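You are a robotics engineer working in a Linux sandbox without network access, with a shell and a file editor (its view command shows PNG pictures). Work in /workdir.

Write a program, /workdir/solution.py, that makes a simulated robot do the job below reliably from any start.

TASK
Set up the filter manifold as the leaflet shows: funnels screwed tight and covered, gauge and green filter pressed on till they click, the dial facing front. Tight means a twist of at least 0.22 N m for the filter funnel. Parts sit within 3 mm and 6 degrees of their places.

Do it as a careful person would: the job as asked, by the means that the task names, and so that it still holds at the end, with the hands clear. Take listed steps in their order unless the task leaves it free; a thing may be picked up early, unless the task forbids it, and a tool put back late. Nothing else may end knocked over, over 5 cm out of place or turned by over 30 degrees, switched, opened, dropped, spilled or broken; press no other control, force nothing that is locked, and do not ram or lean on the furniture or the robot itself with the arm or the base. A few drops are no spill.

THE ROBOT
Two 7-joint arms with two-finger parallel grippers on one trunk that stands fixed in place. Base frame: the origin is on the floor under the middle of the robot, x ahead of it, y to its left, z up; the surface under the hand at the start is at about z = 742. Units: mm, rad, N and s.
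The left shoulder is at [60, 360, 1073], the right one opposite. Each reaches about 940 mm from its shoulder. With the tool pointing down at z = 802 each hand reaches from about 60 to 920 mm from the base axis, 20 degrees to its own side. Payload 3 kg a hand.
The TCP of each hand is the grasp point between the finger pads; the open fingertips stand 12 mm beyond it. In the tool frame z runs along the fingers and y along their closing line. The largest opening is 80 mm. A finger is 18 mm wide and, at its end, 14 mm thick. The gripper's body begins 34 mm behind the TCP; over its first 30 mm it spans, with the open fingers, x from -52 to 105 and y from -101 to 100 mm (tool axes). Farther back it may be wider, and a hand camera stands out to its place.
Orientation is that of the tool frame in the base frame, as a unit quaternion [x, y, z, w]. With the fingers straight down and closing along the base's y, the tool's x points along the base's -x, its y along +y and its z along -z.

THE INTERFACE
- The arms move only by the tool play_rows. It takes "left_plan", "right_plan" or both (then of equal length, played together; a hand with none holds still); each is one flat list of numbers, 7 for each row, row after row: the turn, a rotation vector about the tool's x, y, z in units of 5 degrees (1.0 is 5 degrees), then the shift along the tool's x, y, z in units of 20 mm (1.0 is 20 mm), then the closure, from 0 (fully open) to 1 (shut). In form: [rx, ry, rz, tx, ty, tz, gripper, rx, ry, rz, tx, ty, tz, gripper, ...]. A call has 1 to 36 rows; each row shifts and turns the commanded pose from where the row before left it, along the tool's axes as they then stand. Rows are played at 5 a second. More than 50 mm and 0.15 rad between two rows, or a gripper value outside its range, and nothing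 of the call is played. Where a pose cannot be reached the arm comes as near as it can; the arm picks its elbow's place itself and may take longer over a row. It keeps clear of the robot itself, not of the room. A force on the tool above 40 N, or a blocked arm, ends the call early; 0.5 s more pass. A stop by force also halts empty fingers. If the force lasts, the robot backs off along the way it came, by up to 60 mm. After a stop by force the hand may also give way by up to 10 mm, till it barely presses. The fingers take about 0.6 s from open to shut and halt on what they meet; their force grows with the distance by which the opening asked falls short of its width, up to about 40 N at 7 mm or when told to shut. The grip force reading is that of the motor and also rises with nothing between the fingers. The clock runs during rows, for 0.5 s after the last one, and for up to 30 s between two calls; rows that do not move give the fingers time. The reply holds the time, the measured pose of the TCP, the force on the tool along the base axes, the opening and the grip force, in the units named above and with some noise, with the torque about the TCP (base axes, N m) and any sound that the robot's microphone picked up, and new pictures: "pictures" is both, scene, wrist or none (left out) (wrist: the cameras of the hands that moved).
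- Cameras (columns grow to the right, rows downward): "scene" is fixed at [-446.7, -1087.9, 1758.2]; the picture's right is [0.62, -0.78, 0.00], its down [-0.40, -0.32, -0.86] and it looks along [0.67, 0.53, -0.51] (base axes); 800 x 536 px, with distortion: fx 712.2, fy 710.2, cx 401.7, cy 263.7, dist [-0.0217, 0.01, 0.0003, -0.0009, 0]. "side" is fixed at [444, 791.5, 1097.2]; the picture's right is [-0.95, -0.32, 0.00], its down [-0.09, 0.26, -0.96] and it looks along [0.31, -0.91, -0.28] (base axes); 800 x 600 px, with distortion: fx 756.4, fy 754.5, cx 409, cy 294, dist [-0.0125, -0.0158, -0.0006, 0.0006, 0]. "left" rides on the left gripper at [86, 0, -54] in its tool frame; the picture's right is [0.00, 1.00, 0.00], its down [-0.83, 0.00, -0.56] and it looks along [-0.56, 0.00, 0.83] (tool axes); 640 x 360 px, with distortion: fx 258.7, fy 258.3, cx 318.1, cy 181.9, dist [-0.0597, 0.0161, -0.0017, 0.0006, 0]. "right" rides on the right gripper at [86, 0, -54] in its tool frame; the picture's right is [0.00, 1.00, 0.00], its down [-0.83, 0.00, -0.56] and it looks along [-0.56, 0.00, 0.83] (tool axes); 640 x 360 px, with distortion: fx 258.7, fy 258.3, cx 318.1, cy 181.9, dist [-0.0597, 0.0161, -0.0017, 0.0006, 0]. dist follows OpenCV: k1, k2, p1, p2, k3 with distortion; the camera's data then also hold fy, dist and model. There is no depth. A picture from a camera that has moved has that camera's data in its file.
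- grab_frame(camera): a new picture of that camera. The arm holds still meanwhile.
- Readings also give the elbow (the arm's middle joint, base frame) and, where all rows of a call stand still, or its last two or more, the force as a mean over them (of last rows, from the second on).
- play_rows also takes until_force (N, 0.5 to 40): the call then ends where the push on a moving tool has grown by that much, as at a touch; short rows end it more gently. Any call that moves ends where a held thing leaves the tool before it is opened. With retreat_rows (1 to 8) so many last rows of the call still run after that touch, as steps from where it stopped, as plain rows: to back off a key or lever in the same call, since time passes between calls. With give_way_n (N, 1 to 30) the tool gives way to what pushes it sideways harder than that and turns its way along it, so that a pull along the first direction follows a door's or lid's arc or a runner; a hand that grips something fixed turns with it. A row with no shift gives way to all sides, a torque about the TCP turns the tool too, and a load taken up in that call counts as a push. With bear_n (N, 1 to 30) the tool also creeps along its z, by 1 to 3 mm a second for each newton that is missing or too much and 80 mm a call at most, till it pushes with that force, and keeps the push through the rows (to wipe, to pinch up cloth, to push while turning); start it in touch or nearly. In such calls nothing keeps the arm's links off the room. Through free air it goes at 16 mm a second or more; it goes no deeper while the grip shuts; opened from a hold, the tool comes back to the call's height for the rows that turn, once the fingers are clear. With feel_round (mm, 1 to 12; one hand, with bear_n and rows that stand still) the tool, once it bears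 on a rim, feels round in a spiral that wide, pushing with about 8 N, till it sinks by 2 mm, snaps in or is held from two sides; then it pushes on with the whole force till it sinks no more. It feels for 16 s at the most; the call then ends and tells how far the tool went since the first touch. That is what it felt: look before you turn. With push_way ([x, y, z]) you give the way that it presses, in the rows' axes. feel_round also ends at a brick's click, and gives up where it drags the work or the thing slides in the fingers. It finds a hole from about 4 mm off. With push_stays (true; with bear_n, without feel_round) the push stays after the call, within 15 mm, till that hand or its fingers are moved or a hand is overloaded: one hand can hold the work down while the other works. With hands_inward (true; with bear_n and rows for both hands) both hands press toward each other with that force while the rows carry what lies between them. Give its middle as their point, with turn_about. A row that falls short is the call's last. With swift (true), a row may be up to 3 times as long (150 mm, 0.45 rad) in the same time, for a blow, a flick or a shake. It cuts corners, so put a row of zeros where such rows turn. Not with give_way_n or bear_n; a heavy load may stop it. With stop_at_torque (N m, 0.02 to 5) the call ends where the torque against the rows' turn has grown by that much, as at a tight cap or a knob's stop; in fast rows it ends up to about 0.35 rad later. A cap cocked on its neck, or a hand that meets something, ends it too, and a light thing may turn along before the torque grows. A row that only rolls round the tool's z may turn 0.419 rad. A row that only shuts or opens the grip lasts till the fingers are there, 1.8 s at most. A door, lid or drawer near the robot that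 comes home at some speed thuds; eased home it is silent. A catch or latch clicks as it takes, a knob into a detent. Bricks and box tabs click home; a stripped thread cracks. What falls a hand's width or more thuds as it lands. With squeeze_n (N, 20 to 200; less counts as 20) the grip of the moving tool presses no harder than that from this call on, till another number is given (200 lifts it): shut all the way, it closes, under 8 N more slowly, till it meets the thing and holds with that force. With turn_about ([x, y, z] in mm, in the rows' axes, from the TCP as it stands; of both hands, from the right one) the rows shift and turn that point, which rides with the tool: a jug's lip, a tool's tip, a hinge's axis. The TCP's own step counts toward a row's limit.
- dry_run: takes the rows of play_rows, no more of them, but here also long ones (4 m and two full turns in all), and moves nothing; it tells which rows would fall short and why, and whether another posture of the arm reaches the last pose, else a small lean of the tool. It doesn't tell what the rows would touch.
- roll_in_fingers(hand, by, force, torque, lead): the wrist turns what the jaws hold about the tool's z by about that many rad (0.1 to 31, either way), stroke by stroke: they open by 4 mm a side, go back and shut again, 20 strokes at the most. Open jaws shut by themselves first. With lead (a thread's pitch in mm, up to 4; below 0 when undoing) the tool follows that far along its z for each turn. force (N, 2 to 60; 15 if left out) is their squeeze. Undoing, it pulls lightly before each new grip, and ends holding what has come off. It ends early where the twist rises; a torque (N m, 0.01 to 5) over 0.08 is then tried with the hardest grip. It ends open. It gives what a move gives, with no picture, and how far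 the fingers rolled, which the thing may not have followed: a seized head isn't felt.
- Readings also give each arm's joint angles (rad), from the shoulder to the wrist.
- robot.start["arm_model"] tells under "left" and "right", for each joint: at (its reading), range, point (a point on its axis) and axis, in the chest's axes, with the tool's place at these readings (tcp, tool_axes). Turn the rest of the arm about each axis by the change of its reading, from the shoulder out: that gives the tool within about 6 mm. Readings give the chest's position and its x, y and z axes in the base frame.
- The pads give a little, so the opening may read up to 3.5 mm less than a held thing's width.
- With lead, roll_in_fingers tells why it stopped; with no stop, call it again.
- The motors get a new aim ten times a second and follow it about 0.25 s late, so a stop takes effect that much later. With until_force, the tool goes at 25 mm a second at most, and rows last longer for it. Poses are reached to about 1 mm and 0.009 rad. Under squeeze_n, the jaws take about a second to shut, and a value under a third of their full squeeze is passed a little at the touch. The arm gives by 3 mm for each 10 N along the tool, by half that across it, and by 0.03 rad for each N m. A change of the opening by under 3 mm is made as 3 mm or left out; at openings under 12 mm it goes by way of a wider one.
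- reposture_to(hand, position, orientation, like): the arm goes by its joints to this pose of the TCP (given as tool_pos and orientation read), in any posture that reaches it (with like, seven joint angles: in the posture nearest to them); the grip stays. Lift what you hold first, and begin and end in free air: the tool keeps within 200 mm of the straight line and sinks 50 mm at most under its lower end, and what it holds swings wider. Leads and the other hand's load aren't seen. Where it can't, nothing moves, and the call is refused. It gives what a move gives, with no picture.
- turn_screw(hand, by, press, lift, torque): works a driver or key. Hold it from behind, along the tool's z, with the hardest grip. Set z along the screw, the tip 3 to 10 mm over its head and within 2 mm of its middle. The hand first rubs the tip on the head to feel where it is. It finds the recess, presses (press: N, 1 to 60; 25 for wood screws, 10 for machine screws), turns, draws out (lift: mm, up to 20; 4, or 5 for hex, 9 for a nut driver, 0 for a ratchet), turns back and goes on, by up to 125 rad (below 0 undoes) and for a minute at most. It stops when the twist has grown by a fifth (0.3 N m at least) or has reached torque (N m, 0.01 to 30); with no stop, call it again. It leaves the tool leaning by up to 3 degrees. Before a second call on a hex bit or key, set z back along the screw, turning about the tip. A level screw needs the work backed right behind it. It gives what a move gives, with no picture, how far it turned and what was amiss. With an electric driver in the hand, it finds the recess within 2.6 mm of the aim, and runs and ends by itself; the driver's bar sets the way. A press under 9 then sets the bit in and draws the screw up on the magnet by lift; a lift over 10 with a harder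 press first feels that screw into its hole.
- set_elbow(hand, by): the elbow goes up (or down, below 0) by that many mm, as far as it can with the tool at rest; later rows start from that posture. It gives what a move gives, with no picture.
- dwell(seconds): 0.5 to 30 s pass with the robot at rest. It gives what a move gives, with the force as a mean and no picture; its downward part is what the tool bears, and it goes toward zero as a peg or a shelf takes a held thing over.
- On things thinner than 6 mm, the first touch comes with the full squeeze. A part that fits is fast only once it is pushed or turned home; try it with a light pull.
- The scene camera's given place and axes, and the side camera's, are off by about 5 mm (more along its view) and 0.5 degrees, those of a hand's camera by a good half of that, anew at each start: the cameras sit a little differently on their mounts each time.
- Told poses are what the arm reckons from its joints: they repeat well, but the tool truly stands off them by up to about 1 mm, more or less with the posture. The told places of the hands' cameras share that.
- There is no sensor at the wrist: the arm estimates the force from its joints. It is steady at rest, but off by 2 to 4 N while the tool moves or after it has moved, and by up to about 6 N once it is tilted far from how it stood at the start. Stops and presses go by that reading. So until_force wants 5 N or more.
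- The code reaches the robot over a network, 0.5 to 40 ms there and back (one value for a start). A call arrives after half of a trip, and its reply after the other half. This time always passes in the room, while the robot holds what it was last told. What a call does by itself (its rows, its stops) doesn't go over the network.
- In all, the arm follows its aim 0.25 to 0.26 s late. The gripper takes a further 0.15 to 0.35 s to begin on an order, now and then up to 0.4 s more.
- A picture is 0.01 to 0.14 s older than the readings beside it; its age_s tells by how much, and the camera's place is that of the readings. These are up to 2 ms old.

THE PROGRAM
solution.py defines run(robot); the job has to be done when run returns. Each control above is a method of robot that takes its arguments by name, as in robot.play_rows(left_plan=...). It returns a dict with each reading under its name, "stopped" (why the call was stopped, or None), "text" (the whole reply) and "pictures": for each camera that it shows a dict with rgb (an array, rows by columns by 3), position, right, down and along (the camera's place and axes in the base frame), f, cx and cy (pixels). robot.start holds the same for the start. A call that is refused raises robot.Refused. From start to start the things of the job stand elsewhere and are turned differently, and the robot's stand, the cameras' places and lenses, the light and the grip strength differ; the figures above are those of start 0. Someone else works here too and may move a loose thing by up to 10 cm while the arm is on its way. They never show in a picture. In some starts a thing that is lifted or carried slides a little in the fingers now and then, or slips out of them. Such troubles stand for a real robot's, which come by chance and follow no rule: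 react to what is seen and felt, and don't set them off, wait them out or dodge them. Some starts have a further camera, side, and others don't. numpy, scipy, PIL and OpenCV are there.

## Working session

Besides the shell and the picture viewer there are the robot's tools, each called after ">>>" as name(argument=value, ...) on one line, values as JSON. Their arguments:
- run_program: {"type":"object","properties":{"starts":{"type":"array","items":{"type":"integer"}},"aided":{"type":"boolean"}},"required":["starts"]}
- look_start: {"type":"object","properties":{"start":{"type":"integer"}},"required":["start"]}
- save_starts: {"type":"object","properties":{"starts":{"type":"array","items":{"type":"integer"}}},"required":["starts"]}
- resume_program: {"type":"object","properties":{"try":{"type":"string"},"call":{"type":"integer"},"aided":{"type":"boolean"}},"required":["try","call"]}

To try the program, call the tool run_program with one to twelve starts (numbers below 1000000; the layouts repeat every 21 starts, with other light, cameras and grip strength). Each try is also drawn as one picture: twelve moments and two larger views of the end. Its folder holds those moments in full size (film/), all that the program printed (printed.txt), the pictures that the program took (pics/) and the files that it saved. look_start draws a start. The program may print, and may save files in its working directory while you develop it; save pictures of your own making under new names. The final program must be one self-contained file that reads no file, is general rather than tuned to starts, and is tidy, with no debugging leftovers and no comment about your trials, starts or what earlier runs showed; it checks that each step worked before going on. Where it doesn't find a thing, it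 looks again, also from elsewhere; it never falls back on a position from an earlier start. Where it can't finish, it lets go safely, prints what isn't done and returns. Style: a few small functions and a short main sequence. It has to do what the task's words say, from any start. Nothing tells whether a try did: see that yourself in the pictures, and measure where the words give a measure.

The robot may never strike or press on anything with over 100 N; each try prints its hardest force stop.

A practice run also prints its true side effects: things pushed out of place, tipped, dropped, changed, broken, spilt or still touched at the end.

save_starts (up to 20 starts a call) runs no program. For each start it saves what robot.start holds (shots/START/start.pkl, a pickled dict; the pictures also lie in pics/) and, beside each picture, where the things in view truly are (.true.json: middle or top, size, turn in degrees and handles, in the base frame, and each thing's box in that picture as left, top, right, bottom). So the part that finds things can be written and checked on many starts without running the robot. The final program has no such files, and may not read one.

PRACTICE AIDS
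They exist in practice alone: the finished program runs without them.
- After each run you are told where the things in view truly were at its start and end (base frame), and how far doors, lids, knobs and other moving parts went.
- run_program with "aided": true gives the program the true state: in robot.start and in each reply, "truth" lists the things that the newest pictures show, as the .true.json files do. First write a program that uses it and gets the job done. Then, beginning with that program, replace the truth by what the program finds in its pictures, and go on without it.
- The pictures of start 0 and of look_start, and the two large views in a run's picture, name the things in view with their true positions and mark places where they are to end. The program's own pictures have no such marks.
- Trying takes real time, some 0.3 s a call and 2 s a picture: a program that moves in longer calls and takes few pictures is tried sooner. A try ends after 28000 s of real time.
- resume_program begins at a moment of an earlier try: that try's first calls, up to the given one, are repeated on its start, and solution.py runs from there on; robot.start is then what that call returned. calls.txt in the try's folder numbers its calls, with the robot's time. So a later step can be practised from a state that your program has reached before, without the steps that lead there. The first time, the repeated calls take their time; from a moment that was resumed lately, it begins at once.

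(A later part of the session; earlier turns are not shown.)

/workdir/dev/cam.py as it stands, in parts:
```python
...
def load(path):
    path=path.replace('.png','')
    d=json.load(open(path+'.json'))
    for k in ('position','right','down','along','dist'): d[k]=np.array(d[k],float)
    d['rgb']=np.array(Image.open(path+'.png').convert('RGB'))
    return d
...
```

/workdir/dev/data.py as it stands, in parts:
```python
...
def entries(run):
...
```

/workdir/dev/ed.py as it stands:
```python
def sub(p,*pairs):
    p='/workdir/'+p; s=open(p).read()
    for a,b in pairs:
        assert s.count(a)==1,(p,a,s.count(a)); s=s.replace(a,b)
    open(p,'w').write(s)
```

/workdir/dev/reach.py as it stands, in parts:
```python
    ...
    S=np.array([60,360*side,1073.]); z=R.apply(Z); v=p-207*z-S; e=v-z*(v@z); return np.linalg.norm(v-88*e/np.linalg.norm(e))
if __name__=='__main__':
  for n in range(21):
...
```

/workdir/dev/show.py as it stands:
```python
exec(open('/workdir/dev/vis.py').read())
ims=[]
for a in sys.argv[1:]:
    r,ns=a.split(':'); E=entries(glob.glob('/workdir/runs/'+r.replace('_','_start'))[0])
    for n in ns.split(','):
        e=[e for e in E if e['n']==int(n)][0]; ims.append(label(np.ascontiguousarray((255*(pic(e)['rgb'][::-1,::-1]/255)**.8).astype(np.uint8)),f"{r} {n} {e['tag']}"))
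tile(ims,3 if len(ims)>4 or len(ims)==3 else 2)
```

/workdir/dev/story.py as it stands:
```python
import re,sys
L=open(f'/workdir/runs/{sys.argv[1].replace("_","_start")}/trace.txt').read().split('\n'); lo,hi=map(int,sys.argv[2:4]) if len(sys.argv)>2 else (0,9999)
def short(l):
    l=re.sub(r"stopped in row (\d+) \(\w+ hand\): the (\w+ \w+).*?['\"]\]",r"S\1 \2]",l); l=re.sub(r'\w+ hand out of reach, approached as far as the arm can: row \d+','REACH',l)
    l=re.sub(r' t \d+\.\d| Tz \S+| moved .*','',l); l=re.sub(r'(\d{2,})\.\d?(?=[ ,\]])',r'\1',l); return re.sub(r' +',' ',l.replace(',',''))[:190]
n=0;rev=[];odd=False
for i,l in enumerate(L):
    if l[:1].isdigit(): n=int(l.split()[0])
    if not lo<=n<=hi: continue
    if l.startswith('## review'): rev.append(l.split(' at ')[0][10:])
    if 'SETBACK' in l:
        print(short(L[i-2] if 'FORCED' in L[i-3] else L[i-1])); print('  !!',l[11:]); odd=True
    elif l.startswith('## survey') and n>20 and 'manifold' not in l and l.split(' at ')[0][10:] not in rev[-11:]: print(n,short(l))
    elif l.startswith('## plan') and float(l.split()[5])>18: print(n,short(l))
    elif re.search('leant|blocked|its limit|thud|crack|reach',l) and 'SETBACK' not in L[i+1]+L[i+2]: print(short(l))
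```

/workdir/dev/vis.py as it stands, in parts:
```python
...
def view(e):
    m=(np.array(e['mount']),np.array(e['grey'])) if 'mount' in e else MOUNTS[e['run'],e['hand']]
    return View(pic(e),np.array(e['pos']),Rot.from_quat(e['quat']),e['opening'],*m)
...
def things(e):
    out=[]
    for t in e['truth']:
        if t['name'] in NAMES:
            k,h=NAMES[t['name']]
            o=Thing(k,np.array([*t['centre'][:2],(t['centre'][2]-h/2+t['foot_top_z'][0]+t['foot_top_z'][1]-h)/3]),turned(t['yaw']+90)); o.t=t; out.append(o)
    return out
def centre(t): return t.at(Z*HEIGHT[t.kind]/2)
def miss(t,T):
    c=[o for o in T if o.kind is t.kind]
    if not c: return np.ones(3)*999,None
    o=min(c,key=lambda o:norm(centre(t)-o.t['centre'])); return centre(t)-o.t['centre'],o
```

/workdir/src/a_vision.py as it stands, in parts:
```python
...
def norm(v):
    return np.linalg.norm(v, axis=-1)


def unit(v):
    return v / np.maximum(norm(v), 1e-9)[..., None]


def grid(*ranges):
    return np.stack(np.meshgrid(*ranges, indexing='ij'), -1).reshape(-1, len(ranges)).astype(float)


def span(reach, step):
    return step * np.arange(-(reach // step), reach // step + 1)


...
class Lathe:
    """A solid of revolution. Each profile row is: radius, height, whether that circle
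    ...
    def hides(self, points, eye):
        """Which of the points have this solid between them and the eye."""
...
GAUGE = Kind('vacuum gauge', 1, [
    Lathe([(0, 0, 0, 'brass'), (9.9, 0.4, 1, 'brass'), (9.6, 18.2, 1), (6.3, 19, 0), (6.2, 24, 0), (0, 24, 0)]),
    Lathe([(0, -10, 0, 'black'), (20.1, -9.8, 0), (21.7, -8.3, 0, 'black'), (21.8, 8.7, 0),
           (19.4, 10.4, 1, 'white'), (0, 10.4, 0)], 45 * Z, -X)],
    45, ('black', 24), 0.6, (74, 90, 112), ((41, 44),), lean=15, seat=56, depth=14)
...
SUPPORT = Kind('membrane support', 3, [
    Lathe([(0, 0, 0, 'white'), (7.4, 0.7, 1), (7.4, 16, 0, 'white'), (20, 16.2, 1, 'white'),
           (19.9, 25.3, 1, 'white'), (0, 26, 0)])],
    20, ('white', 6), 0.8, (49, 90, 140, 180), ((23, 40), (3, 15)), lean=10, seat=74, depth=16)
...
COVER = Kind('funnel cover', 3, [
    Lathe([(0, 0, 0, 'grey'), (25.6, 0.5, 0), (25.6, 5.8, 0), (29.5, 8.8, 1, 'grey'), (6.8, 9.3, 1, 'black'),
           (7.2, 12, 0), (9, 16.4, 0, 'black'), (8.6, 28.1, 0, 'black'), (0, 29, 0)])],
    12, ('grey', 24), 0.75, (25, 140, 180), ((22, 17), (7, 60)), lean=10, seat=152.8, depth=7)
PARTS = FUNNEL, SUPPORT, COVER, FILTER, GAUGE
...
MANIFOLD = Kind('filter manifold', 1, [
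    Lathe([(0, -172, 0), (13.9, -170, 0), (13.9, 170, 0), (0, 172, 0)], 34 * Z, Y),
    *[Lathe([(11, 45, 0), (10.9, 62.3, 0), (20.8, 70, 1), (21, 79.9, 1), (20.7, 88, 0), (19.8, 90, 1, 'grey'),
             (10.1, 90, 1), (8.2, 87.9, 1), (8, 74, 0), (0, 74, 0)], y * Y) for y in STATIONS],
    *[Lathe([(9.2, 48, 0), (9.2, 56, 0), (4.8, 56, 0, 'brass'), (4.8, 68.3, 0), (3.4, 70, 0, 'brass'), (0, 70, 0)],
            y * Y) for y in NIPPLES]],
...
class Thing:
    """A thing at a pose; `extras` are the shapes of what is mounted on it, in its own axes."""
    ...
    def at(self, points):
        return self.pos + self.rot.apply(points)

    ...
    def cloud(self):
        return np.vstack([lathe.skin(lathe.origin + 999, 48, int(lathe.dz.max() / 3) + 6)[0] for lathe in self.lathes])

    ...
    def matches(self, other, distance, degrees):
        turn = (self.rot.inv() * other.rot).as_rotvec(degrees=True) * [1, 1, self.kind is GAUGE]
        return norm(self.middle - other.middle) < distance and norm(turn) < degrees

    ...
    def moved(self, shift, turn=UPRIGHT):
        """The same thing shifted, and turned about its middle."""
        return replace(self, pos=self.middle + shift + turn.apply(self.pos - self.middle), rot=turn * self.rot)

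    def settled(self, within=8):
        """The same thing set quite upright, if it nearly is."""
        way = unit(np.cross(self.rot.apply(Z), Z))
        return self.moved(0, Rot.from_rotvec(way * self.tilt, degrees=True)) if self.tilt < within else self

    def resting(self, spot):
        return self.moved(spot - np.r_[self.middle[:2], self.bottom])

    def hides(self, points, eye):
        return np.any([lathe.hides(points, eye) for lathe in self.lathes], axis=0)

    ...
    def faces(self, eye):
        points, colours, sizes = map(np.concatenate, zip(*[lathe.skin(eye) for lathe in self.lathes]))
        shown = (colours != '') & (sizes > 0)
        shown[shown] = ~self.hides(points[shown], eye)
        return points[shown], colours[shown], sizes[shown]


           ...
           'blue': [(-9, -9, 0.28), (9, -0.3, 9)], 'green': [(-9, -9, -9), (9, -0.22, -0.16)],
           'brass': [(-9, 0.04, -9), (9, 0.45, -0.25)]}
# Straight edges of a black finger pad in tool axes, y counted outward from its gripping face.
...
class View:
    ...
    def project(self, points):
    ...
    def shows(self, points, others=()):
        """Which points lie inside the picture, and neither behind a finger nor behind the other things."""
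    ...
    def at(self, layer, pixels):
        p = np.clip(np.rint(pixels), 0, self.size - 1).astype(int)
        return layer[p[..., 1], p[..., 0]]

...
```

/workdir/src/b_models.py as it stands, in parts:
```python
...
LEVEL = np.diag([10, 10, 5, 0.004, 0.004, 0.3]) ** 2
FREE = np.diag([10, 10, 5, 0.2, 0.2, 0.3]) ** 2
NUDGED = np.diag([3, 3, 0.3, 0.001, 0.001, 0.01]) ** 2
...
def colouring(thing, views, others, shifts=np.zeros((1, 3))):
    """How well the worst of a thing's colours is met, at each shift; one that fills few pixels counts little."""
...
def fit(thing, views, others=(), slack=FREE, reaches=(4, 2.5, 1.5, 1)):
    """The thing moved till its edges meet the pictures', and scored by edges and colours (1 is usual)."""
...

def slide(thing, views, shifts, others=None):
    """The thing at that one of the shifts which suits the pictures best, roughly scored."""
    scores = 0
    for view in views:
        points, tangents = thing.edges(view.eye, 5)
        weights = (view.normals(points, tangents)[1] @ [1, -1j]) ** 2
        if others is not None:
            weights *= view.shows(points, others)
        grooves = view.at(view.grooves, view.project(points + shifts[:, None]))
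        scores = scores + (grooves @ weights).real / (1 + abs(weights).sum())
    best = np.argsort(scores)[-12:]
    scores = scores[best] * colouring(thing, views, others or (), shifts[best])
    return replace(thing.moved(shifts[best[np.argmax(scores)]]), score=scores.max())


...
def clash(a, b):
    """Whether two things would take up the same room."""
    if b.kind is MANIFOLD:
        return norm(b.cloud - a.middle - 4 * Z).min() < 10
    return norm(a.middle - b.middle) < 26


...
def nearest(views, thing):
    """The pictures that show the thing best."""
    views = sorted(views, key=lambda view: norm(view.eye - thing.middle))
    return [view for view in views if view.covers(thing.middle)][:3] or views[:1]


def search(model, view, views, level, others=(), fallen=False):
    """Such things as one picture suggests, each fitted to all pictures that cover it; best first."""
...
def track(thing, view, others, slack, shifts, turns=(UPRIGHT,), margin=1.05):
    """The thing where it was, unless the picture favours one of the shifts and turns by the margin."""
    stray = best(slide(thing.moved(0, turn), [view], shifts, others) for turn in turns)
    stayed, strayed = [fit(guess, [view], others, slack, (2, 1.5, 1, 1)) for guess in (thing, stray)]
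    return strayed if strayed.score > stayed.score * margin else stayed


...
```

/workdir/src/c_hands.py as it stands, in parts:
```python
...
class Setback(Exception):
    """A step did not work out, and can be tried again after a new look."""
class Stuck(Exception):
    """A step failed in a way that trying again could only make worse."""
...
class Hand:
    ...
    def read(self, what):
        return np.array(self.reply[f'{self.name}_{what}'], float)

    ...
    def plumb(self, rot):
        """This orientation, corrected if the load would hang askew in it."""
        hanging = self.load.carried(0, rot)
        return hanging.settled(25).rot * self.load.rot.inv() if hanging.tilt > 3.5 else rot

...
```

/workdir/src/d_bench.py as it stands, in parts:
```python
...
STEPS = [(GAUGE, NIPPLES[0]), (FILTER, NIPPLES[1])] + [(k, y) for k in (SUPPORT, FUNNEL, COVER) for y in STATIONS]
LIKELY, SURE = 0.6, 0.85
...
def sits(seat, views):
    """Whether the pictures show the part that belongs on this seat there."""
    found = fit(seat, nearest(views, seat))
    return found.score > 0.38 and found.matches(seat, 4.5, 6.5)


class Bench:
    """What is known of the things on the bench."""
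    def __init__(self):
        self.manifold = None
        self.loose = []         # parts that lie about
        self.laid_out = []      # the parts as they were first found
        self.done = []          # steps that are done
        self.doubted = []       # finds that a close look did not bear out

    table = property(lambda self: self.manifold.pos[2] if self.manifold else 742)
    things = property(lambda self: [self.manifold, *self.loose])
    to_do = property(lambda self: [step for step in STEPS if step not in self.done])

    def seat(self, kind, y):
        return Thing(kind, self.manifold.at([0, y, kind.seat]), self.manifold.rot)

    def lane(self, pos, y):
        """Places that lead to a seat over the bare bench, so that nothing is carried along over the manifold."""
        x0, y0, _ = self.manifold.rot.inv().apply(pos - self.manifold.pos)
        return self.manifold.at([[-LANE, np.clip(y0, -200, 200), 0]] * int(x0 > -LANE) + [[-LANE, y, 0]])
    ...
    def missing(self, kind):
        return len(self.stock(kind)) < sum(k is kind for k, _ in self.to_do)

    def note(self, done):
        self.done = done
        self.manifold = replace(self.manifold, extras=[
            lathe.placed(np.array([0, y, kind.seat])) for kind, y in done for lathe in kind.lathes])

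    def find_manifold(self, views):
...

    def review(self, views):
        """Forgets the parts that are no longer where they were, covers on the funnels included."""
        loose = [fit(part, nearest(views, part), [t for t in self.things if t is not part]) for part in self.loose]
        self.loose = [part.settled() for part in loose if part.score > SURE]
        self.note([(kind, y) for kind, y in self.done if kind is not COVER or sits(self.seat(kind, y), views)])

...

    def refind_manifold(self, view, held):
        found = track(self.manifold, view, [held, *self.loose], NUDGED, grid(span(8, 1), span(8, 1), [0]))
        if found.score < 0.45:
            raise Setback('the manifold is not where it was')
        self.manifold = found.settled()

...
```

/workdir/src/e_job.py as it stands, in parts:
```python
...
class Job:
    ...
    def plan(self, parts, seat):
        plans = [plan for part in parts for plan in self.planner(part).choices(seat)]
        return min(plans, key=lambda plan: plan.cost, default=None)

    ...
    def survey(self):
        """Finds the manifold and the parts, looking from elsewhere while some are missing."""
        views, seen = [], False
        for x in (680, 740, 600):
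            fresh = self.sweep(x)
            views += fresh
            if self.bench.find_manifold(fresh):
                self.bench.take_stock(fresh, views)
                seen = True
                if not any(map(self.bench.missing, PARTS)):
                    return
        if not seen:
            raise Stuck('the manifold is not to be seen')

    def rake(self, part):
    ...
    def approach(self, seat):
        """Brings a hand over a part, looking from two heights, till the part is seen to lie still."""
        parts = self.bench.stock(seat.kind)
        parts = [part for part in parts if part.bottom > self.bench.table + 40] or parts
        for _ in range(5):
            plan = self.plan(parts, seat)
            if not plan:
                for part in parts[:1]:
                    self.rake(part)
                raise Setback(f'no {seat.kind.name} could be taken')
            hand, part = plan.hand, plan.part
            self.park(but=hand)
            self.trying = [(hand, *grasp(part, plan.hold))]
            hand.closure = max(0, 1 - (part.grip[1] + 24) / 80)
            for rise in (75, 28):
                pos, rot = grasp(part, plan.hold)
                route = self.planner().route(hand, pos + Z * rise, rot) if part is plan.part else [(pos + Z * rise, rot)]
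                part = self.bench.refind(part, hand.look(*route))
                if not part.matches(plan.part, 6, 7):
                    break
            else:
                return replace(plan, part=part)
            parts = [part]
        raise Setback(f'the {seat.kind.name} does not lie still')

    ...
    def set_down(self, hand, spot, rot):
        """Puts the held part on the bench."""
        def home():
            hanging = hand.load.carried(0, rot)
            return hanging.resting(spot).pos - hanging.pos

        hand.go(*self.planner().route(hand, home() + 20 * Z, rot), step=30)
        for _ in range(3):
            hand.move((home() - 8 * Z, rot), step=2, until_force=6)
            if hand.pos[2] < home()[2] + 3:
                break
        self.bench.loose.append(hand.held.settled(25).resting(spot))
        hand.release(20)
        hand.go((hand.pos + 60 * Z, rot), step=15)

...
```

```bash
cd /workdir && cat dev/data.py dev/t_survey.py; python3 - <<'E'
import json
L=json.load(open('runs/020_start121/log.json'))
print([(e['n'],e['tag'][:2]) for e in L][:60])
print(L[0]['truth'][:3]); print({t['name'] for e in L for t in e['truth']})
E
```

```text
import json,glob,numpy as np,sys
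from PIL import Image
from scipy.spatial.transform import Rotation as Rot
def entries(run):
    L=json.load(open(run+'/log.json')); out=[]
    files=[(f,json.load(open(f))) for f in sorted(glob.glob(run+'/pics/*_left.json')+glob.glob(run+'/pics/*_right.json'),key=lambda f:int(f.split('/')[-1].split('_')[0]))]
    i=0
    for e in L:
        for j in range(i,len(files)):
            f,d=files[j]
            if e['hand'] in f and np.abs(np.array(d['position'])-e['cam']).max()<.06:
                e['file']=f[:-5]+'.png'; e['data']=d; e['run']=run; out.append(e); i=j+1; break
    return out
def pic(e):
    d=dict(e['data']); d['rgb']=np.array(Image.open(e['file']).convert('RGB')); return d
def tile(ims,cols,out='/tmp/m.png'):
    h=max(i.shape[0] for i in ims); w=max(i.shape[1] for i in ims)
    W=np.zeros((h*((len(ims)+cols-1)//cols),w*cols,3),np.uint8)
    for k,i in enumerate(ims): W[(k//cols)*h:(k//cols)*h+i.shape[0],(k%cols)*w:(k%cols)*w+i.shape[1]]=i
    Image.fromarray(W).save(out)
exec(open('/workdir/dev/vis.py').read())
def work(r):
    E=[e for e in entries(r) if e['tag']=='survey']; V=[view(e) for e in E]; T=sum([things(e) for e in E],[]); out=[]
    for vi in (0,4,3):
        t0=time.time(); f=search(Thing(MANIFOLD,np.zeros(3),UPRIGHT),V[vi],V,742); m=f[0]
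        bad=[t.score for t in f if norm(miss(t,T)[0])>5]
        out.append(f"{r[-8:]} man{vi} {m.score:.2f} {miss(m,T)[0]} F {max(bad+[0]):.2f} {time.time()-t0:.1f}s ")
    for k in PARTS[1:]:
        t0=time.time(); f=sum([search(Thing(k,np.zeros(3),UPRIGHT),v,V,m.pos[2]+3,[m]) for v in V],[]); f.sort(key=lambda t:-t.score)
        good=[t for t in f if norm(miss(t,T)[0])<25]; bad=[t for t in f if t not in good]; G={}
        for t in good: G.setdefault(tuple(miss(t,T)[1].t['centre']),t)
        free=[t for t in bad if not any(clash(t,o) for o in T)]
        out.append(f"\n   {k.name[-6:]} "+' '.join(f"{t.score:.2f}/{norm(miss(t,T)[0]):.1f}" for t in G.values())+f" F {max([t.score for t in bad]+[0]):.2f} {free and (round(free[0].score,2),(free[0].pos-m.pos).round())} {time.time()-t0:.1f}s")
    return ''.join(out)
with Pool(2) as p:
    for o in p.imap(work,[r for r in RUNS if '015' in r]): print(o)
[(3, 'sw'), (4, 'sw'), (5, 'sw'), (8, 'sw'), (9, 'sw'), (10, 'sw'), (11, 'sw'), (14, 'sw'), (15, 'sw'), (16, 'sw'), (19, 'sw'), (20, 'sw'), (21, 'sw'), (22, 'sw'), (24, 'pi'), (25, 'pi'), (29, 'in'), (30, 'in'), (42, 'pi'), (43, 'pi'), (52, 'pi'), (53, 'pi'), (61, 'sw'), (62, 'sw'), (63, 'sw'), (66, 'sw'), (67, 'sw'), (68, 'sw'), (69, 'sw'), (70, 'pi'), (71, 'pi'), (79, 'sw'), (80, 'sw'), (81, 'sw'), (84, 'sw'), (85, 'sw'), (86, 'sw'), (87, 'sw'), (88, 'pi'), (89, 'pi'), (97, 'pi'), (98, 'pi'), (99, 'pi'), (103, 'in'), (104, 'in'), (116, 'pi'), (117, 'pi'), (121, 'in'), (122, 'in'), (126, 'in'), (128, 'pi'), (129, 'pi'), (138, 'pi'), (139, 'pi'), (143, 'in'), (144, 'in'), (148, 'in'), (151, 'pi'), (152, 'pi'), (163, 'pi')]
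[{'name': 'membrane support', 'centre': [611.0, 296.0, 761.0], 'size': [40.0, 40.0, 26.0], 'yaw': -93.0, 'tilt': 0, 'foot_top_z': [748.0, 774.0]}, {'name': 'funnel cover', 'centre': [663.0, -459.0, 761.0], 'size': [60.0, 60.0, 29.0], 'yaw': -89.0, 'tilt': 0, 'foot_top_z': [747.0, 776.0]}, {'name': 'membrane support', 'centre': [711.0, 291.0, 761.0], 'size': [40.0, 40.0, 26.0], 'yaw': -93.0, 'tilt': 0, 'foot_top_z': [748.0, 774.0]}]
{'membrane tray', 'funnel cover', 'filter manifold', 'funnel tray', 'red plug', 'white plug', 'vacuum gauge', 'pump guard filter', 'filter funnel', 'teal t-shirt', 'folded teal t-shirt', 'bench fermenter', 'membrane support', 'yellow plug', 'blue plug', 'manifold leaflet', 'green plug'}
```

```bash
cd /workdir && python3 - <<'E'
import json,glob,collections,numpy as np
S=collections.defaultdict(dict)
for r in sorted(glob.glob('runs/0[12]*')):
    try: L=json.load(open(r+'/log.json'))
    except Exception: continue
    m=[t for e in L for t in e.get('truth',[]) if t['name']=='filter manifold']
    if not m or 'tilt' not in m[0]: continue
    m=np.array(m[0]['centre'])-[0,0,45]
    for e in L:
        if e['tag'] not in('sweep','survey'): continue
        for t in e['truth']:
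            if t['name'] in ('vacuum gauge','pump guard filter','membrane support','filter funnel','funnel cover') and t['tilt']>2:
                S[t['name']][r,tuple(np.round(np.array(t['centre'])/10))]=(t['tilt'],tuple(int(x) for x in np.array(t['centre'])-m))
for k,v in S.items(): print(k,' '.join(f'{a}{list(b)}'.replace(' ','') for a,b in sorted(v.values())))
E
```

```text
membrane support 49[-233,184,13] 49[-229,35,13] 49[-213,267,18] 49[-205,42,14] 49[-202,44,13] 49[-196,30,13] 49[-195,-28,13] 49[-183,99,14] 49[-183,359,17] 49[-172,32,13] 49[-168,25,13] 49[-167,89,13] 49[-153,337,17] 49[-129,123,13] 49[-120,176,13] 49[-118,-54,13] 49[-118,-14,14] 49[-108,23,13] 49[-97,280,18] 49[-91,259,17] 49[-86,349,18] 49[-60,4,13] 49[67,-5,13] 90[-505,1012,-720] 90[-187,33,21] 90[-137,255,24] 180[-451,41,-727] 180[-286,174,13] 180[-183,-6,13] 180[-183,100,13] 180[-113,142,13] 180[-110,-40,14] 180[-106,-95,14] 180[-85,278,17] 180[-84,129,13] 180[-84,141,13] 180[-53,65,13] 180[-21,309,17] 180[-15,323,17]
funnel cover 13[-3,79,172] 21[-152,-41,31] 22[-37,-169,22] 139[-152,97,16]
filter funnel 5[-183,27,120] 13[-163,-225,49] 41[-26,73,122] 58[-59,43,43] 65[-188,-322,44] 79[-193,-225,36] 86[-265,-136,29] 86[-262,144,29] 86[-258,-29,29] 86[-131,34,29] 86[-131,134,29] 86[-115,-99,29] 86[-107,-294,32] 86[-103,-9,29] 86[-100,39,29] 86[-84,-121,29] 86[-83,99,28] 86[-66,-164,28] 86[36,-291,33] 99[-187,-159,35] 180[-242,-80,40] 180[-101,57,40]
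pump guard filter 56[-691,15,-677] 56[-690,15,-677] 56[-204,-51,22] 56[-176,36,21] 56[-136,230,26] 56[-129,47,22] 56[-39,216,26] 56[-34,-67,22] 57[-154,237,26] 57[-125,246,25] 136[-176,-70,20] 136[-54,163,20] 136[-40,156,20]
vacuum gauge 74[-203,54,19] 74[-163,-47,19] 74[-76,-48,19] 88[-111,164,22] 90[-143,36,10] 90[-117,-41,10] 112[-53,93,26]
```

```bash
cd /workdir && cp -r src /tmp/src_020 && python3 - <<'E'
exec(open('dev/ed.py').read())
sub('src/a_vision.py',
('''    def settled(self, within=8):
        """The same thing set quite upright, if it nearly is."""
        way = unit(np.cross(self.rot.apply(Z), Z))
        return self.moved(0, Rot.from_rotvec(way * self.tilt, degrees=True)) if self.tilt < within else self
''','''    def tipped(self, tilt):
        way = unit(np.cross(Z, self.rot.apply(Z)))
        return self.moved(0, Rot.from_rotvec(way * (tilt - self.tilt), degrees=True))

    def settled(self):
        """The same thing at the nearest tilt at which it can rest on level ground."""
        return self.tipped(min((0, *self.kind.rests), key=lambda tilt: abs(tilt - self.tilt)))
'''))
sub('src/b_models.py',
('''def slide(thing''','''def at_rest(thing, views, others):
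    """A fitted thing as it would rest on level ground, unless the pictures speak against that."""
    level = fit(thing.settled(), views, others, LEVEL, (2, 1.5, 1))
    return level if level.score > 0.88 * thing.score or level.matches(thing, 4, 6) else thing


def slide(thing'''))
sub('src/c_hands.py',
('''        return hanging.settled(25).rot * self.load.rot.inv() if hanging.tilt > 3.5 else rot''',
 '''        return hanging.tipped(0).rot * self.load.rot.inv() if 3.5 < hanging.tilt < 25 else rot'''))
s=open('src/d_bench.py').read()
a=s.index('    def review(self'); b=s.index('    def refind_manifold')
s=s[:a]+'''    def credit(self, part):
        """A find's score, weighed by how likely it is that a part lies just so."""
        unmoved = any(p.kind is part.kind and p.matches(part, 8, 8) for p in self.laid_out)
        doubts = sum(p.kind is part.kind and clash(part, p) for p in self.doubted)
        sunk = max(0, self.table - 2 - part.bottom)
        return part.score * 1.4 ** unmoved * 0.8 ** doubts * np.exp(-(sunk / 6) ** 2)

    def look_alike(self, part):
        """Whether a find is something else, which the first pictures show in that place as well."""
        return (self.first_views and not any(p.kind is part.kind and norm(p.middle - part.middle) < 45 for p in self.laid_out)
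                and fit(part, nearest(self.first_views, part), slack=NUDGED, reaches=(2, 1, 1)).score > 0.6 * part.score)

    def refit(self, part, views):
        views, others = nearest(views, part), [thing for thing in self.things if thing is not part]
        return at_rest(fit(part, views, others), views, others)

    def find(self, kind, fresh, views):
        """Possible parts of this kind: upright on the bench or, once the work has begun, also fallen anywhere."""
        begun = bool(self.laid_out)
        return [part for height in ((3, kind.seat + 6) if begun else (3,)) for view in fresh
                for part in search(Thing(kind), view, views, self.table + height, self.things, begun)]

    def admit(self, parts, views, least):
        """Adds the likeliest of these finds, as long as parts of their kind are missing."""
        for part in sorted(parts, key=self.credit, reverse=True):
            if self.missing(part.kind) and self.credit(part) > 0.7 * least and not any(clash(part, t) for t in self.things):
                part = self.refit(part, views)
                if self.credit(part) > least and not self.look_alike(part):
                    self.loose.append(part)

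    def take_stock(self, fresh, views):
        """Checks that the parts, and the covers on the funnels, are where they were, and looks for the others."""
        self.note([(kind, y) for kind, y in self.done if kind is not COVER or sits(self.seat(kind, y), views)])
        known = [self.refit(part, views) for part in self.loose]
        self.loose = [part for part in known if self.credit(part) > SURE]
        unsure = [part for part in known if part not in self.loose]
        for kind in filter(self.missing, PARTS):
            unsure += self.find(kind, fresh, views)
            self.admit(unsure, views, SURE)
        self.admit(unsure, views, LIKELY)

    def refind(self, part, view):
        """The loose part as a close picture shows it."""
        self.loose.remove(part)
        found = track(part, view, self.things, FREE, grid(span(12, 1.2), span(12, 1.2), span(3, 3)))
        if found.score < 0.5 or any(clash(found, other) for other in self.loose):
            self.doubted.append(part)
            raise Setback(f'the {part.kind.name} is not where it was')
        self.loose.append(at_rest(found, [view], self.things))
        return self.loose[-1]

'''+s[b:]
open('src/d_bench.py','w').write(s)
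sub('src/d_bench.py',('''        self.done = []  ''','''        self.first_views = []   # the pictures that showed them so
        self.done = []  '''),
('''    to_do = property''','''    complete = property(lambda self: not any(map(self.missing, PARTS)))
    certain = property(lambda self: not self.laid_out or all(self.credit(part) > SURE for part in self.loose))
    to_do = property'''))
sub('src/e_job.py',('''                if not any(map(self.bench.missing, PARTS)):
                    return
        if not seen:
            raise Stuck('the manifold is not to be seen')
''','''                if self.bench.complete and self.bench.certain:
                    break
        if not seen:
            raise Stuck('the manifold is not to be seen')
        if not self.bench.laid_out:
            self.bench.laid_out, self.bench.first_views = list(self.bench.loose), views
'''),('hand.held.settled(25).resting(spot)','hand.held.settled().resting(spot)'))
E
cat > dev/t_stock.py <<'E'
exec(open('/workdir/dev/vis.py').read())
def surveys(r):
    E=entries(r); out=[]; done={}; n=0
    for l in open(r+'/trace.txt'):
        if l[0].isdigit(): n=int(l.split()[0])
        elif l.startswith('## done'): done[n]=int(l.split()[2])
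    cur=[]
    for e in E:
        if e['tag']=='sweep':
            cur.append(e)
            if e['n'] in done: out.append((cur,done[e['n']])); cur=[]
    return out
def work(r):
    b=Bench(); out=[]; S=surveys(r)
    for si,(E,nd) in enumerate(S):
        if si and (nd==11 or ONLYFIRST): continue
        T=list({tuple(t.t['centre']):t for e in E for t in things(e)}.values()); views=[]; t0=time.time()
        if si:
            b.note([s for s in STEPS[:8][:nd]]+[s for s in STEPS[8:] if norm(miss(b.seat(*s),T)[0])<8])
            b.loose=[p for p in b.loose if norm(miss(p,T)[0])<15]
        for i in range(0,len(E),7):
            fresh=[view(e) for e in E[i:i+7]]; views+=fresh
            if b.find_manifold(fresh):
                b.take_stock(fresh,views)
                if b.complete and b.certain: break
        s=f"{r[-12:]} n{E[-1]['n']} sw {len(views)//7}/{len(E)//7} {time.time()-t0:.0f}s"
        if not si: s+=' min %.2f maxerr %.1f'%(min(p.score for p in b.loose),max(norm(miss(p,T)[0]) for p in b.loose))
        for p in b.loose:
            d,o=miss(p,T); home=any(q.matches(p,8,8) for q in b.laid_out or b.loose)
            bad=norm(d)>6 or abs(p.tilt-o.t['tilt'])>4
            if bad or not home: s+=f" | {'BAD ' if bad else ''}{p.kind.name.split()[1]} {p.score:.2f}/{b.credit(p):.2f} t{p.tilt:.0f}/{o and o.t['tilt']} e{norm(d):.0f}"+(f' {(p.middle-b.manifold.pos).round()}' if bad else '')
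        for k in filter(b.missing,PARTS): s+=f" | MISSING {k.name} "+str([((np.array(t.t['centre'])-b.manifold.pos).round().tolist(),t.t['tilt']) for t in T if t.kind is k and not any(norm(centre(p)-t.t['centre'])<8 for p in b.loose+[b.seat(*d) for d in b.done])])
        if not b.laid_out: b.laid_out,b.first_views=list(b.loose),views
        out.append(s)
    return '\n'.join(out)
ONLYFIRST='first' in sys.argv
if __name__=='__main__':
    with Pool(2) as p:
        for o in p.imap(work,sorted(sum([glob.glob(f'/workdir/runs/{a.replace("_","_start")}*') for a in sys.argv[1:]],[]))): print(o,flush=True)
E
timeout 570 python3 dev/t_stock.py first 017 019 020
```

```text
017_start100 n11 sw 1/1 51s min 0.95 maxerr 2.3
017_start101 n11 sw 1/1 53s min 0.91 maxerr 2.2
017_start102 n11 sw 1/1 54s min 0.89 maxerr 1.9
017_start103 n11 sw 1/1 53s min 0.84 maxerr 2.1
017_start104 n11 sw 1/1 48s min 0.94 maxerr 6.2 | BAD filter 1.03/1.03 t0/0 e6 [ 14. 265.  24.]
017_start105 n11 sw 1/1 49s min 0.85 maxerr 3.1
017_start106 n11 sw 1/1 51s min 0.72 maxerr 6.5 | BAD funnel 1.05/1.05 t0/0 e6 [  26. -263.   41.]
017_start107 n11 sw 1/1 48s min 0.95 maxerr 1.7
017_start108 n11 sw 1/1 47s min 1.02 maxerr 2.3
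017_start109 n11 sw 1/1 49s min 0.89 maxerr 2.0
017_start110 n11 sw 1/1 73s min 0.89 maxerr 6.7 | BAD funnel 0.89/0.89 t0/0 e7 [  26. -265.   41.]
017_start111 n11 sw 1/1 47s min 0.89 maxerr 1.6
019_start112 n11 sw 1/1 49s min 0.86 maxerr 5.1
019_start113 n11 sw 1/1 48s min 0.82 maxerr 2.7
019_start114 n11 sw 1/1 53s min 0.72 maxerr 5.4
019_start115 n11 sw 1/1 54s min 0.85 maxerr 1.7
019_start116 n11 sw 1/1 55s min 0.83 maxerr 3.1
019_start117 n11 sw 1/1 52s min 0.93 maxerr 2.4
019_start118 n11 sw 1/1 52s min 0.93 maxerr 2.3
019_start119 n11 sw 1/1 52s min 0.87 maxerr 2.3
020_start120 n11 sw 1/1 58s min 0.92 maxerr 3.9
```

```bash
cd /workdir && (nohup python3 dev/t_stock.py 020 019 017 > /tmp/stock.txt 2>&1 &) ; python3 - <<'E'
import re,glob
for f in sorted(glob.glob('/workdir/runs/0[12][0789]_*/trace.txt')):
    n=0
    for l in open(f):
        if l[0].isdigit(): n=int(l.split()[0])
        m=re.match(r'## (refind|check_load|refind_manifold) (\w+) s (\S+) at .* tilt (\d+).* ERR \[(.*?)\] tilt (\d+)',l)
        if m and float(m[3])<(0.55 if m[1]!='check_load' else .4) and max(map(abs,map(float,m[5].split())))<12: print(f[14:26],n,m[1],m[2],m[3],m[4],m[6],' '.join(m[5].split()))
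E
```

```text
017_start104 260 refind_manifold manifold 0.39 0 0 -5.9 -3.9 0.5
019_start112 13 refind gauge 0.01 1 0 -0.5 1.2 -0.4
019_start114 184 refind support 0.39 100 49 3.3 -2.8 10.3
019_start116 121 refind filter 0.52 44 56 2.1 -0.1 1.3
019_start116 123 refind filter 0.34 54 56 -0.4 -0.4 3.4
019_start117 158 refind_manifold manifold 0.48 0 0 0.2 -0.2 -0.1
020_start121 163 refind support 0.49 2 49 1.4 4.1 -9.1
020_start121 192 refind_manifold manifold 0.42 0 0 -0.3 -0. -1.
020_start122 163 refind_manifold manifold 0.53 0 0 -0.2 -0.5 1.1
020_start123 215 refind funnel 0.07 43 41 1.8 0.5 -0.4
020_start124 149 refind support 0.22 14 0 1.6 0.4 0.9
020_start124 208 refind support 0.37 16 0 6.7 -2.2 -4.4
020_start125 461 refind cover 0.48 114 0 -7.3 3.1 6.
020_start125 519 refind cover 0.04 0 0 -0.4 -0. -1.5
020_start125 545 refind cover 0.09 1 0 0.1 -7.3 -0.9
```

```bash
cd /workdir && python3 dev/show.py 019_112:13 020_123:215 020_124:149 020_125:519,545 020_121:192
```

```text
(no output)
```

View /tmp/m.png

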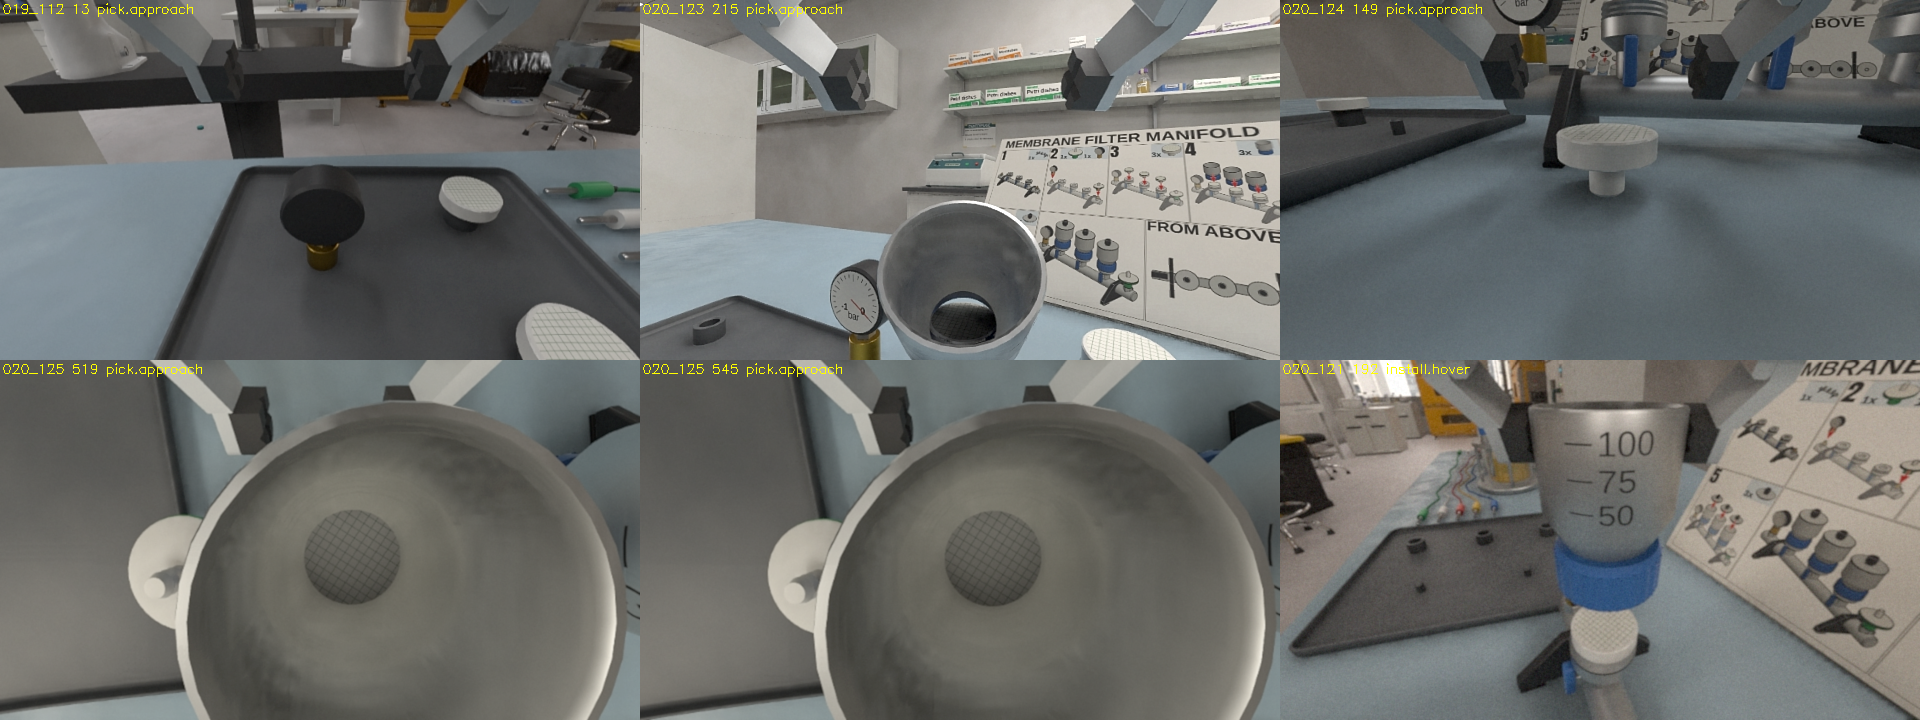

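```bash
cd /workdir && cat > /tmp/a.py <<'E'
exec(open('/workdir/dev/vis.py').read())
for r,n,k in (('019_start112',13,GAUGE),('020_start124',149,SUPPORT),('020_start124',208,SUPPORT),('020_start121',192,MANIFOLD)):
    e=[e for e in entries('/workdir/runs/'+r) if e['n']==n][0]; v=view(e)
    t=min([t for t in things(e) if t.kind is k],key=lambda t:norm(t.pos-v.tool_pos)); f=fit(t,[v],(),LEVEL)
    print(r,n,f.score,colouring(f,[v],()),f.pos-t.pos,v.grey)
    P,C,S=f.faces(v.eye); sh=v.shows(P)
    for c in set(C): print('  ',c,np.percentile(v.at(v.tones,v.project(P[(C==c)&sh])),[10,50,90],axis=0).T.round(2).tolist())
E
python3 /tmp/a.py; cat /tmp/stock.txt
```

```text
019_start112 13 1.0996190369184886 [1.] [-0.1   1.2  -0.07] [98.43 99.22 98.17]
   black [[-1.76, -1.69, -0.87], [-0.04, -0.0, 0.04], [-0.01, 0.03, 0.06]]
   brass [[-1.85, -1.65, -0.96], [0.09, 0.25, 0.28], [-1.11, -0.75, -0.2]]
020_start124 149 0.9722200568985375 [1.] [-0.28 -0.14  0.05] [81.72 82.42 80.13]
   white [[-0.01, 0.26, 0.34], [-0.02, 0.01, 0.02], [-0.04, -0.03, 0.01]]
020_start124 208 1.0256533646338 [1.] [ 0.15 -0.32  1.02] [101.63 101.48  98.61]
   white [[-0.15, 0.04, 0.21], [-0.04, -0.01, 0.01], [-0.04, -0.03, 0.01]]
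020_start121 192 0.15585810688004348 [0.22] [-0.74  0.27 -1.36] [109.81 106.24 100.18]
   grey [[0.23, 0.27, 0.32], [0.0, 0.02, 0.03], [-0.05, -0.04, -0.01]]
   brass [[-0.56, -0.54, -0.51], [-0.62, -0.6, -0.51], [0.5, 0.53, 0.55]]
```

```bash
cd /workdir && grep -n -m6 'gauge' runs/019_start112/trace.txt | cut -c1-200; sleep 420; cat /tmp/stock.txt
```

```text
23:## survey gauge s 0.94 at [674.6 151.3 781.7] tilt 0 yaw 174.1 ERR [ 0.6  0.3 -0.3] tilt 0 yaw -6.0
25:## plan vacuum gauge left 24 174/20/0 > -2/20/0 None
28:## refind gauge s 0.01 at [673.5 152.2 781.6] tilt 1 yaw 173.5 ERR [-0.5  1.2 -0.4] tilt 0 yaw -6.0 moved [-1.4  0.9 -0.1]
29:## SETBACK the vacuum gauge is not where it was
61:## survey gauge s 0.92 at [675.  151.4 781.2] tilt 0 yaw -6.3 ERR [ 1.   0.4 -0.8] tilt 0 yaw -6.0
63:## plan vacuum gauge left 11 -6/30/0 > -3/30/0 None
017_start100 n11 sw 1/1 58s min 0.95 maxerr 2.3
017_start100 n128 sw 1/1 1s
017_start101 n11 sw 1/1 60s min 0.91 maxerr 2.2
017_start101 n193 sw 1/3 262s | funnel 1.21/1.21 t0/0 e1 | support 0.95/0.95 t0/0 e1
017_start102 n11 sw 1/1 54s min 0.89 maxerr 1.9
017_start102 n296 sw 1/1 1s
017_start103 n11 sw 1/1 50s min 0.84 maxerr 2.1
017_start103 n57 sw 1/1 134s | filter 1.02/1.02 t56/56 e2
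017_start103 n68 sw 1/1 1s | filter 1.01/1.01 t56/56 e2
017_start103 n79 sw 1/1 1s | filter 1.00/1.00 t56/56 e2
017_start103 n90 sw 1/1 1s | filter 1.03/1.03 t56/56 e2
017_start103 n101 sw 1/1 1s | filter 1.01/1.01 t56/56 e2
017_start103 n112 sw 1/1 1s | filter 1.00/1.00 t56/56 e2
017_start103 n123 sw 1/1 1s | filter 1.03/1.03 t56/56 e2
017_start103 n134 sw 1/1 1s | filter 1.01/1.01 t56/56 e2
017_start103 n145 sw 1/1 1s | filter 1.01/1.01 t56/56 e2
017_start103 n156 sw 1/1 1s | filter 1.01/1.01 t56/56 e2
017_start103 n167 sw 1/1 1s | filter 1.00/1.00 t56/56 e2
017_start103 n178 sw 1/1 1s | filter 1.01/1.01 t56/56 e2
017_start103 n189 sw 1/1 1s | filter 1.01/1.01 t56/56 e2
017_start103 n200 sw 1/1 1s | filter 1.04/1.04 t56/56 e2
017_start103 n211 sw 1/1 1s | filter 1.02/1.02 t56/56 e2
017_start104 n11 sw 1/1 47s min 0.94 maxerr 6.2 | BAD filter 1.03/1.03 t0/0 e6 [ 14. 265.  24.]
017_start104 n309 sw 1/1 82s | funnel 1.32/1.32 t0/0 e1
017_start105 n11 sw 1/1 52s min 0.85 maxerr 3.1
```

```bash
cd /workdir && pkill -f t_stock; python3 - <<'E'
exec(open('dev/ed.py').read())
sub('src/a_vision.py',("Lathe([(0, -10, 0, 'black'), (20.1","Lathe([(0, -10, 0, 'dark'), (20.1"),
("""'brass': [(-9, 0.04, -9), (9, 0.45, -0.25)]}""","""'brass': [(-9, 0.04, -9), (9, 0.45, -0.25)], 'dark': [(-9, -9, -9), (-0.65, 9, 9)]}"""))
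sub('src/b_models.py',("LEVEL, (2, 1.5, 1))","LEVEL)"))
s=open('src/d_bench.py').read()
a=s.index('    def find(self'); b=s.index('    def admit')
open('src/d_bench.py','w').write(s[:a]+s[b:])
sub('src/d_bench.py',('''        for kind in filter(self.missing, PARTS):
            unsure += self.find(kind, fresh, views)
            self.admit(unsure, views, SURE)
''','''        begun = bool(self.laid_out)
        for on_manifold in sorted({False, begun}):
            for kind in filter(self.missing, PARTS):
                level = self.table + (kind.seat + 6 if on_manifold else 3)
                unsure += [part for view in fresh for part in search(Thing(kind), view, views, level, self.things, begun)]
                self.admit(unsure, views, SURE)
'''),
('''        """The loose part as a close picture shows it."""
        self.loose.remove(part)
        found = track(part, view, self.things, FREE, grid(span(12, 1.2), span(12, 1.2), span(3, 3)))
''','''        """The loose part as a close picture shows it, unless the manifold blocks the view."""
        if self.manifold.hides(part.cloud[::23], view.eye).mean() > 0.6:
            return replace(part)
        self.loose.remove(part)
        found = track(part, view, self.things, FREE, grid(span(12, 1.2), span(12, 1.2), span(3, 3)))
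        found = at_rest(found, [view], self.things)
'''),
('''        self.loose.append(at_rest(found, [view], self.things))
        return self.loose[-1]
''','''        self.loose.append(found)
        return found
'''))
sub('src/d_bench.py',('return replace(part)','return part'))
sub('src/e_job.py',("if part is plan.part else","if rise == 75 else"))
sub('dev/t_stock.py',("sorted(sum([glob.glob(f'/workdir/runs/{a.replace(\"_\",\"_start\")}*') for a in sys.argv[1:]],[]))","sum([sorted(glob.glob(f'/workdir/runs/{a.replace(\"_\",\"_start\")}*')) for a in sys.argv[1:]],[])"),
("        out.append(s)\n","        if '|' in s and (time.time()-t0>8 or 'BAD' in s): out.append(s)\n"))
E
(nohup python3 dev/t_stock.py 020 019 > /tmp/stock.txt 2>&1 &); grep -h '## done' runs/020_start121/trace.txt | head -5; python3 dev/story.py 020_125 | head -70
```

```text
## done 0 cpu 113
## done 1 cpu 198
## done 1 cpu 280
## done 4 cpu 341
## done 5 cpu 345
72 install.hover r [821 -21 898] 29/20/0 F [0.8 0.4 1.6] o 46 j0.2 ['heard: thud']
  !! the membrane support slipped out of the fingers
84 ## survey support s 0.96 at [636 -2.6 757] tilt 51 ERR [-1.2 -0.6 -0.5] tilt 49
84 ## survey cover s 0.83 at [ 754 -470 750] tilt 179 ERR [ -1.6 -0.7 -12] tilt 0
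84 ## plan membrane support left 19 -5/10/0 > -21/10/0 [637 -83 743]
101 install.hover r [795 -22 897] 54/25/0 F [1.8 0.4 1.4] o 46 j-0.1 ['heard: thud']
  !! the membrane support slipped out of the fingers
113 ## survey support s 0.86 at [736 38 755] tilt 179 ERR [-0.1 -1.7 -1.2] tilt 180
142 install.hover r [765 -99 898] 14/9/0 F [-0.3 -0.5 0.0] o 46 j0.1 ['heard: thud']
  !! the membrane support slipped out of the fingers
165 ## survey cover s 0.93 at [ 754 -470 750] tilt 179 ERR [ -1.1 -0.7 -12] tilt 0
165 ## plan membrane support right 24 45/34/-1 > 14/-15/0 [637 -67 743]
186 ## plan membrane support right 101 140/-54/-2 > 14/35/0 [637 -66 743]
187 pick.approach r [804 -73 915] 34/-2/-1 F [3.1 1.0 1.7] o 39 j0.4 ['REACH (row 6: the arm is stretched; short by 5.0 mm and 0.087 rad)']
  !! the right hand did not get to [736.  38. 841.]
188 sweep.park r [802 -73 936] 34/-2/-1 F [1.9 1.8 1.7] o 39 j0.4 ['REACH (row 1: the arm is stretched; short by 11 mm and 0.0 rad)']
190 sweep l [671 115 993] 0/-8/0 F [1.2 0.0 -0.7] o 79 j0.5 ['REACH (row 11: the arm would meet the other arm; short by 22 mm and 0']
195 sweep r [801 -74 957] 34/-2/0 F [1.5 -0.1 1.9] o 79 j0.4 ['REACH (row 2: the arm is stretched; short by 21 mm and 0.0 rad)']
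198 ## survey cover s 0.65 at [ 655 -468 755] tilt 146 ERR [-0.9 -0.7 -7.9] tilt 0
198 ## plan membrane support left 102 -150/-55/-1 > -16/35/0 [636 -67 744 ]
208 ## plan membrane support right 25 -16/-39/0 > 19/50/0 None
210 ## plan membrane support right 26 -16/-40/5 > 19/50/0 None
## refind funnel s 0.00 at [ 650 -370 788] tilt 1 ERR [-42 25 0.2] tilt 0
  !! the filter funnel is not where it was
235 ## survey funnel s 1.15 at [ 692 -397 787] tilt 0 ERR [-0.6 -1. -0.5] tilt 0
235 ## survey funnel s 0.69 at [652 610 786] tilt 54 ERR [-104 970 -1.3] tilt 0
235 ## survey cover s 0.93 at [ 654 -468 762] tilt 0 ERR [-1.2 -0.9 -0.8] tilt 0
235 ## survey cover s 0.66 at [901 304 759] tilt 138 ERR [ 45 775 -3.9] tilt 0
335 install r [820 -102 965] 93/25/0 F [0.2 -0.8 -0.5] o 65 j-0.1 
  !! no filter funnel could be taken
357 ## survey cover s 0.95 at [ 755 -470 750] tilt 178 ERR [ -1. -0.8 -12] tilt 0
363 install.hover r [792 -185 953] 104/25/0 F [3.0 0.4 1.8] o 66 j-0.3 ['heard: thud']
  !! the filter funnel slipped out of the fingers
375 ## survey funnel s 1.23 at [ 743 -183 783] tilt 0 ERR [ 0.2 -1.2 -0.4] tilt 0
451 ## plan funnel cover right 111 66/-36/1 > 14/35/0 [636 -69 744 ]
460 ## plan funnel cover right 59 14/-30/0 > 14/35/0 [636 -69 744 ]
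## refind cover s 0.48 at [641 -80 765 ] tilt 114 ERR [-7.3 3.1 6. ] tilt 0
  !! the funnel cover is not where it was
472 ## survey cover s 0.65 at [648 -84 757] tilt 0 ERR [-0.6 -0.8 -1.8] tilt 0
478 install.hover r [819 -185 967] 4/5/0 F [1.8 3.4 0.0] o 24 j0.1 ['heard: thud']
  !! the funnel cover slipped out of the fingers
490 ## plan funnel cover right 61 -9/35/0 > 4/35/0 None
493 pick r [771 -185 783] -9/35/0 F [-1.0 0.8 -0.6] o 40 j0.5 ["S5 force on]
  !! the right hand did not get to [ 774. -185.  766.]
504 ## plan funnel cover right 87 161/-50/0 > -61/-50/0 [635 -71 743]
507 pick r [769 -184 799] 160/-51/-1 F [-1.3 0.5 2.2] o 40 j0.2 ["S3 force on]
  !! the right hand did not get to [ 772. -185.  767.]
518 ## plan funnel cover right 95 171/-40/0 > -46/-40/0 [636 -71 742]
## refind cover s 0.04 at [ 771 -185 757] tilt 0 ERR [-0.4 -0. -1.5] tilt 0
  !! the funnel cover is not where it was
530 ## survey cover s 0.87 at [ 771 -186 757] tilt 0 ERR [-0.4 -1.1 -1.3] tilt 0
530 ## plan funnel cover right 114 165/-55/0 > -61/-55/0 [635 -71 743 ]
533 pick r [768 -183 777] 165/-55/0 F [1.4 0.3 0.7] o 40 j0.2 ["S8 force on]
  !! the right hand did not get to [ 772. -185.  767.]
544 ## plan funnel cover right 121 170/-40/0 > -46/-40/0 [635 -71 743]
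## refind cover s 0.09 at [ 772 -192 758] tilt 1 ERR [ 0.1 -7.3 -0.9] tilt 0
  !! the funnel cover is not where it was
556 ## survey cover s 0.68 at [ 771 -186 757] tilt 0 ERR [-0.4 -1.1 -1.3] tilt 0
556 ## plan funnel cover right 138 160/-55/0 > -61/-55/0 [636 -71 742]
562 set_down r [722 -140 944] 80/-55/0 F [0.7 1.4 -1.4] o 16 j0.5 ['REACH (row 18: the arm is stretched; short by 2.0 mm and 0.052 rad)']
  !! the right hand did not get to [636. -71. 786.]
563 let_go.set_down r [722 -140 945] 80/-55/0 F [4.3 -0.5 -1.5] o 16 j0.6 ['REACH (row 2: the arm is stretched; short by 5.0 mm and 0.105 rad)']
  !! the right hand did not get to [636. -71. 786.]
565 release.jaws r [721 -140 914] 80/-55/0 F [4.2 2.4 -1.3] o 28 j0.5 ['heard: thud']
576 ## survey cover s 0.77 at [ 724 -126 757] tilt 0 ERR [ 0.1 -1.1 -1.5] tilt 0
```

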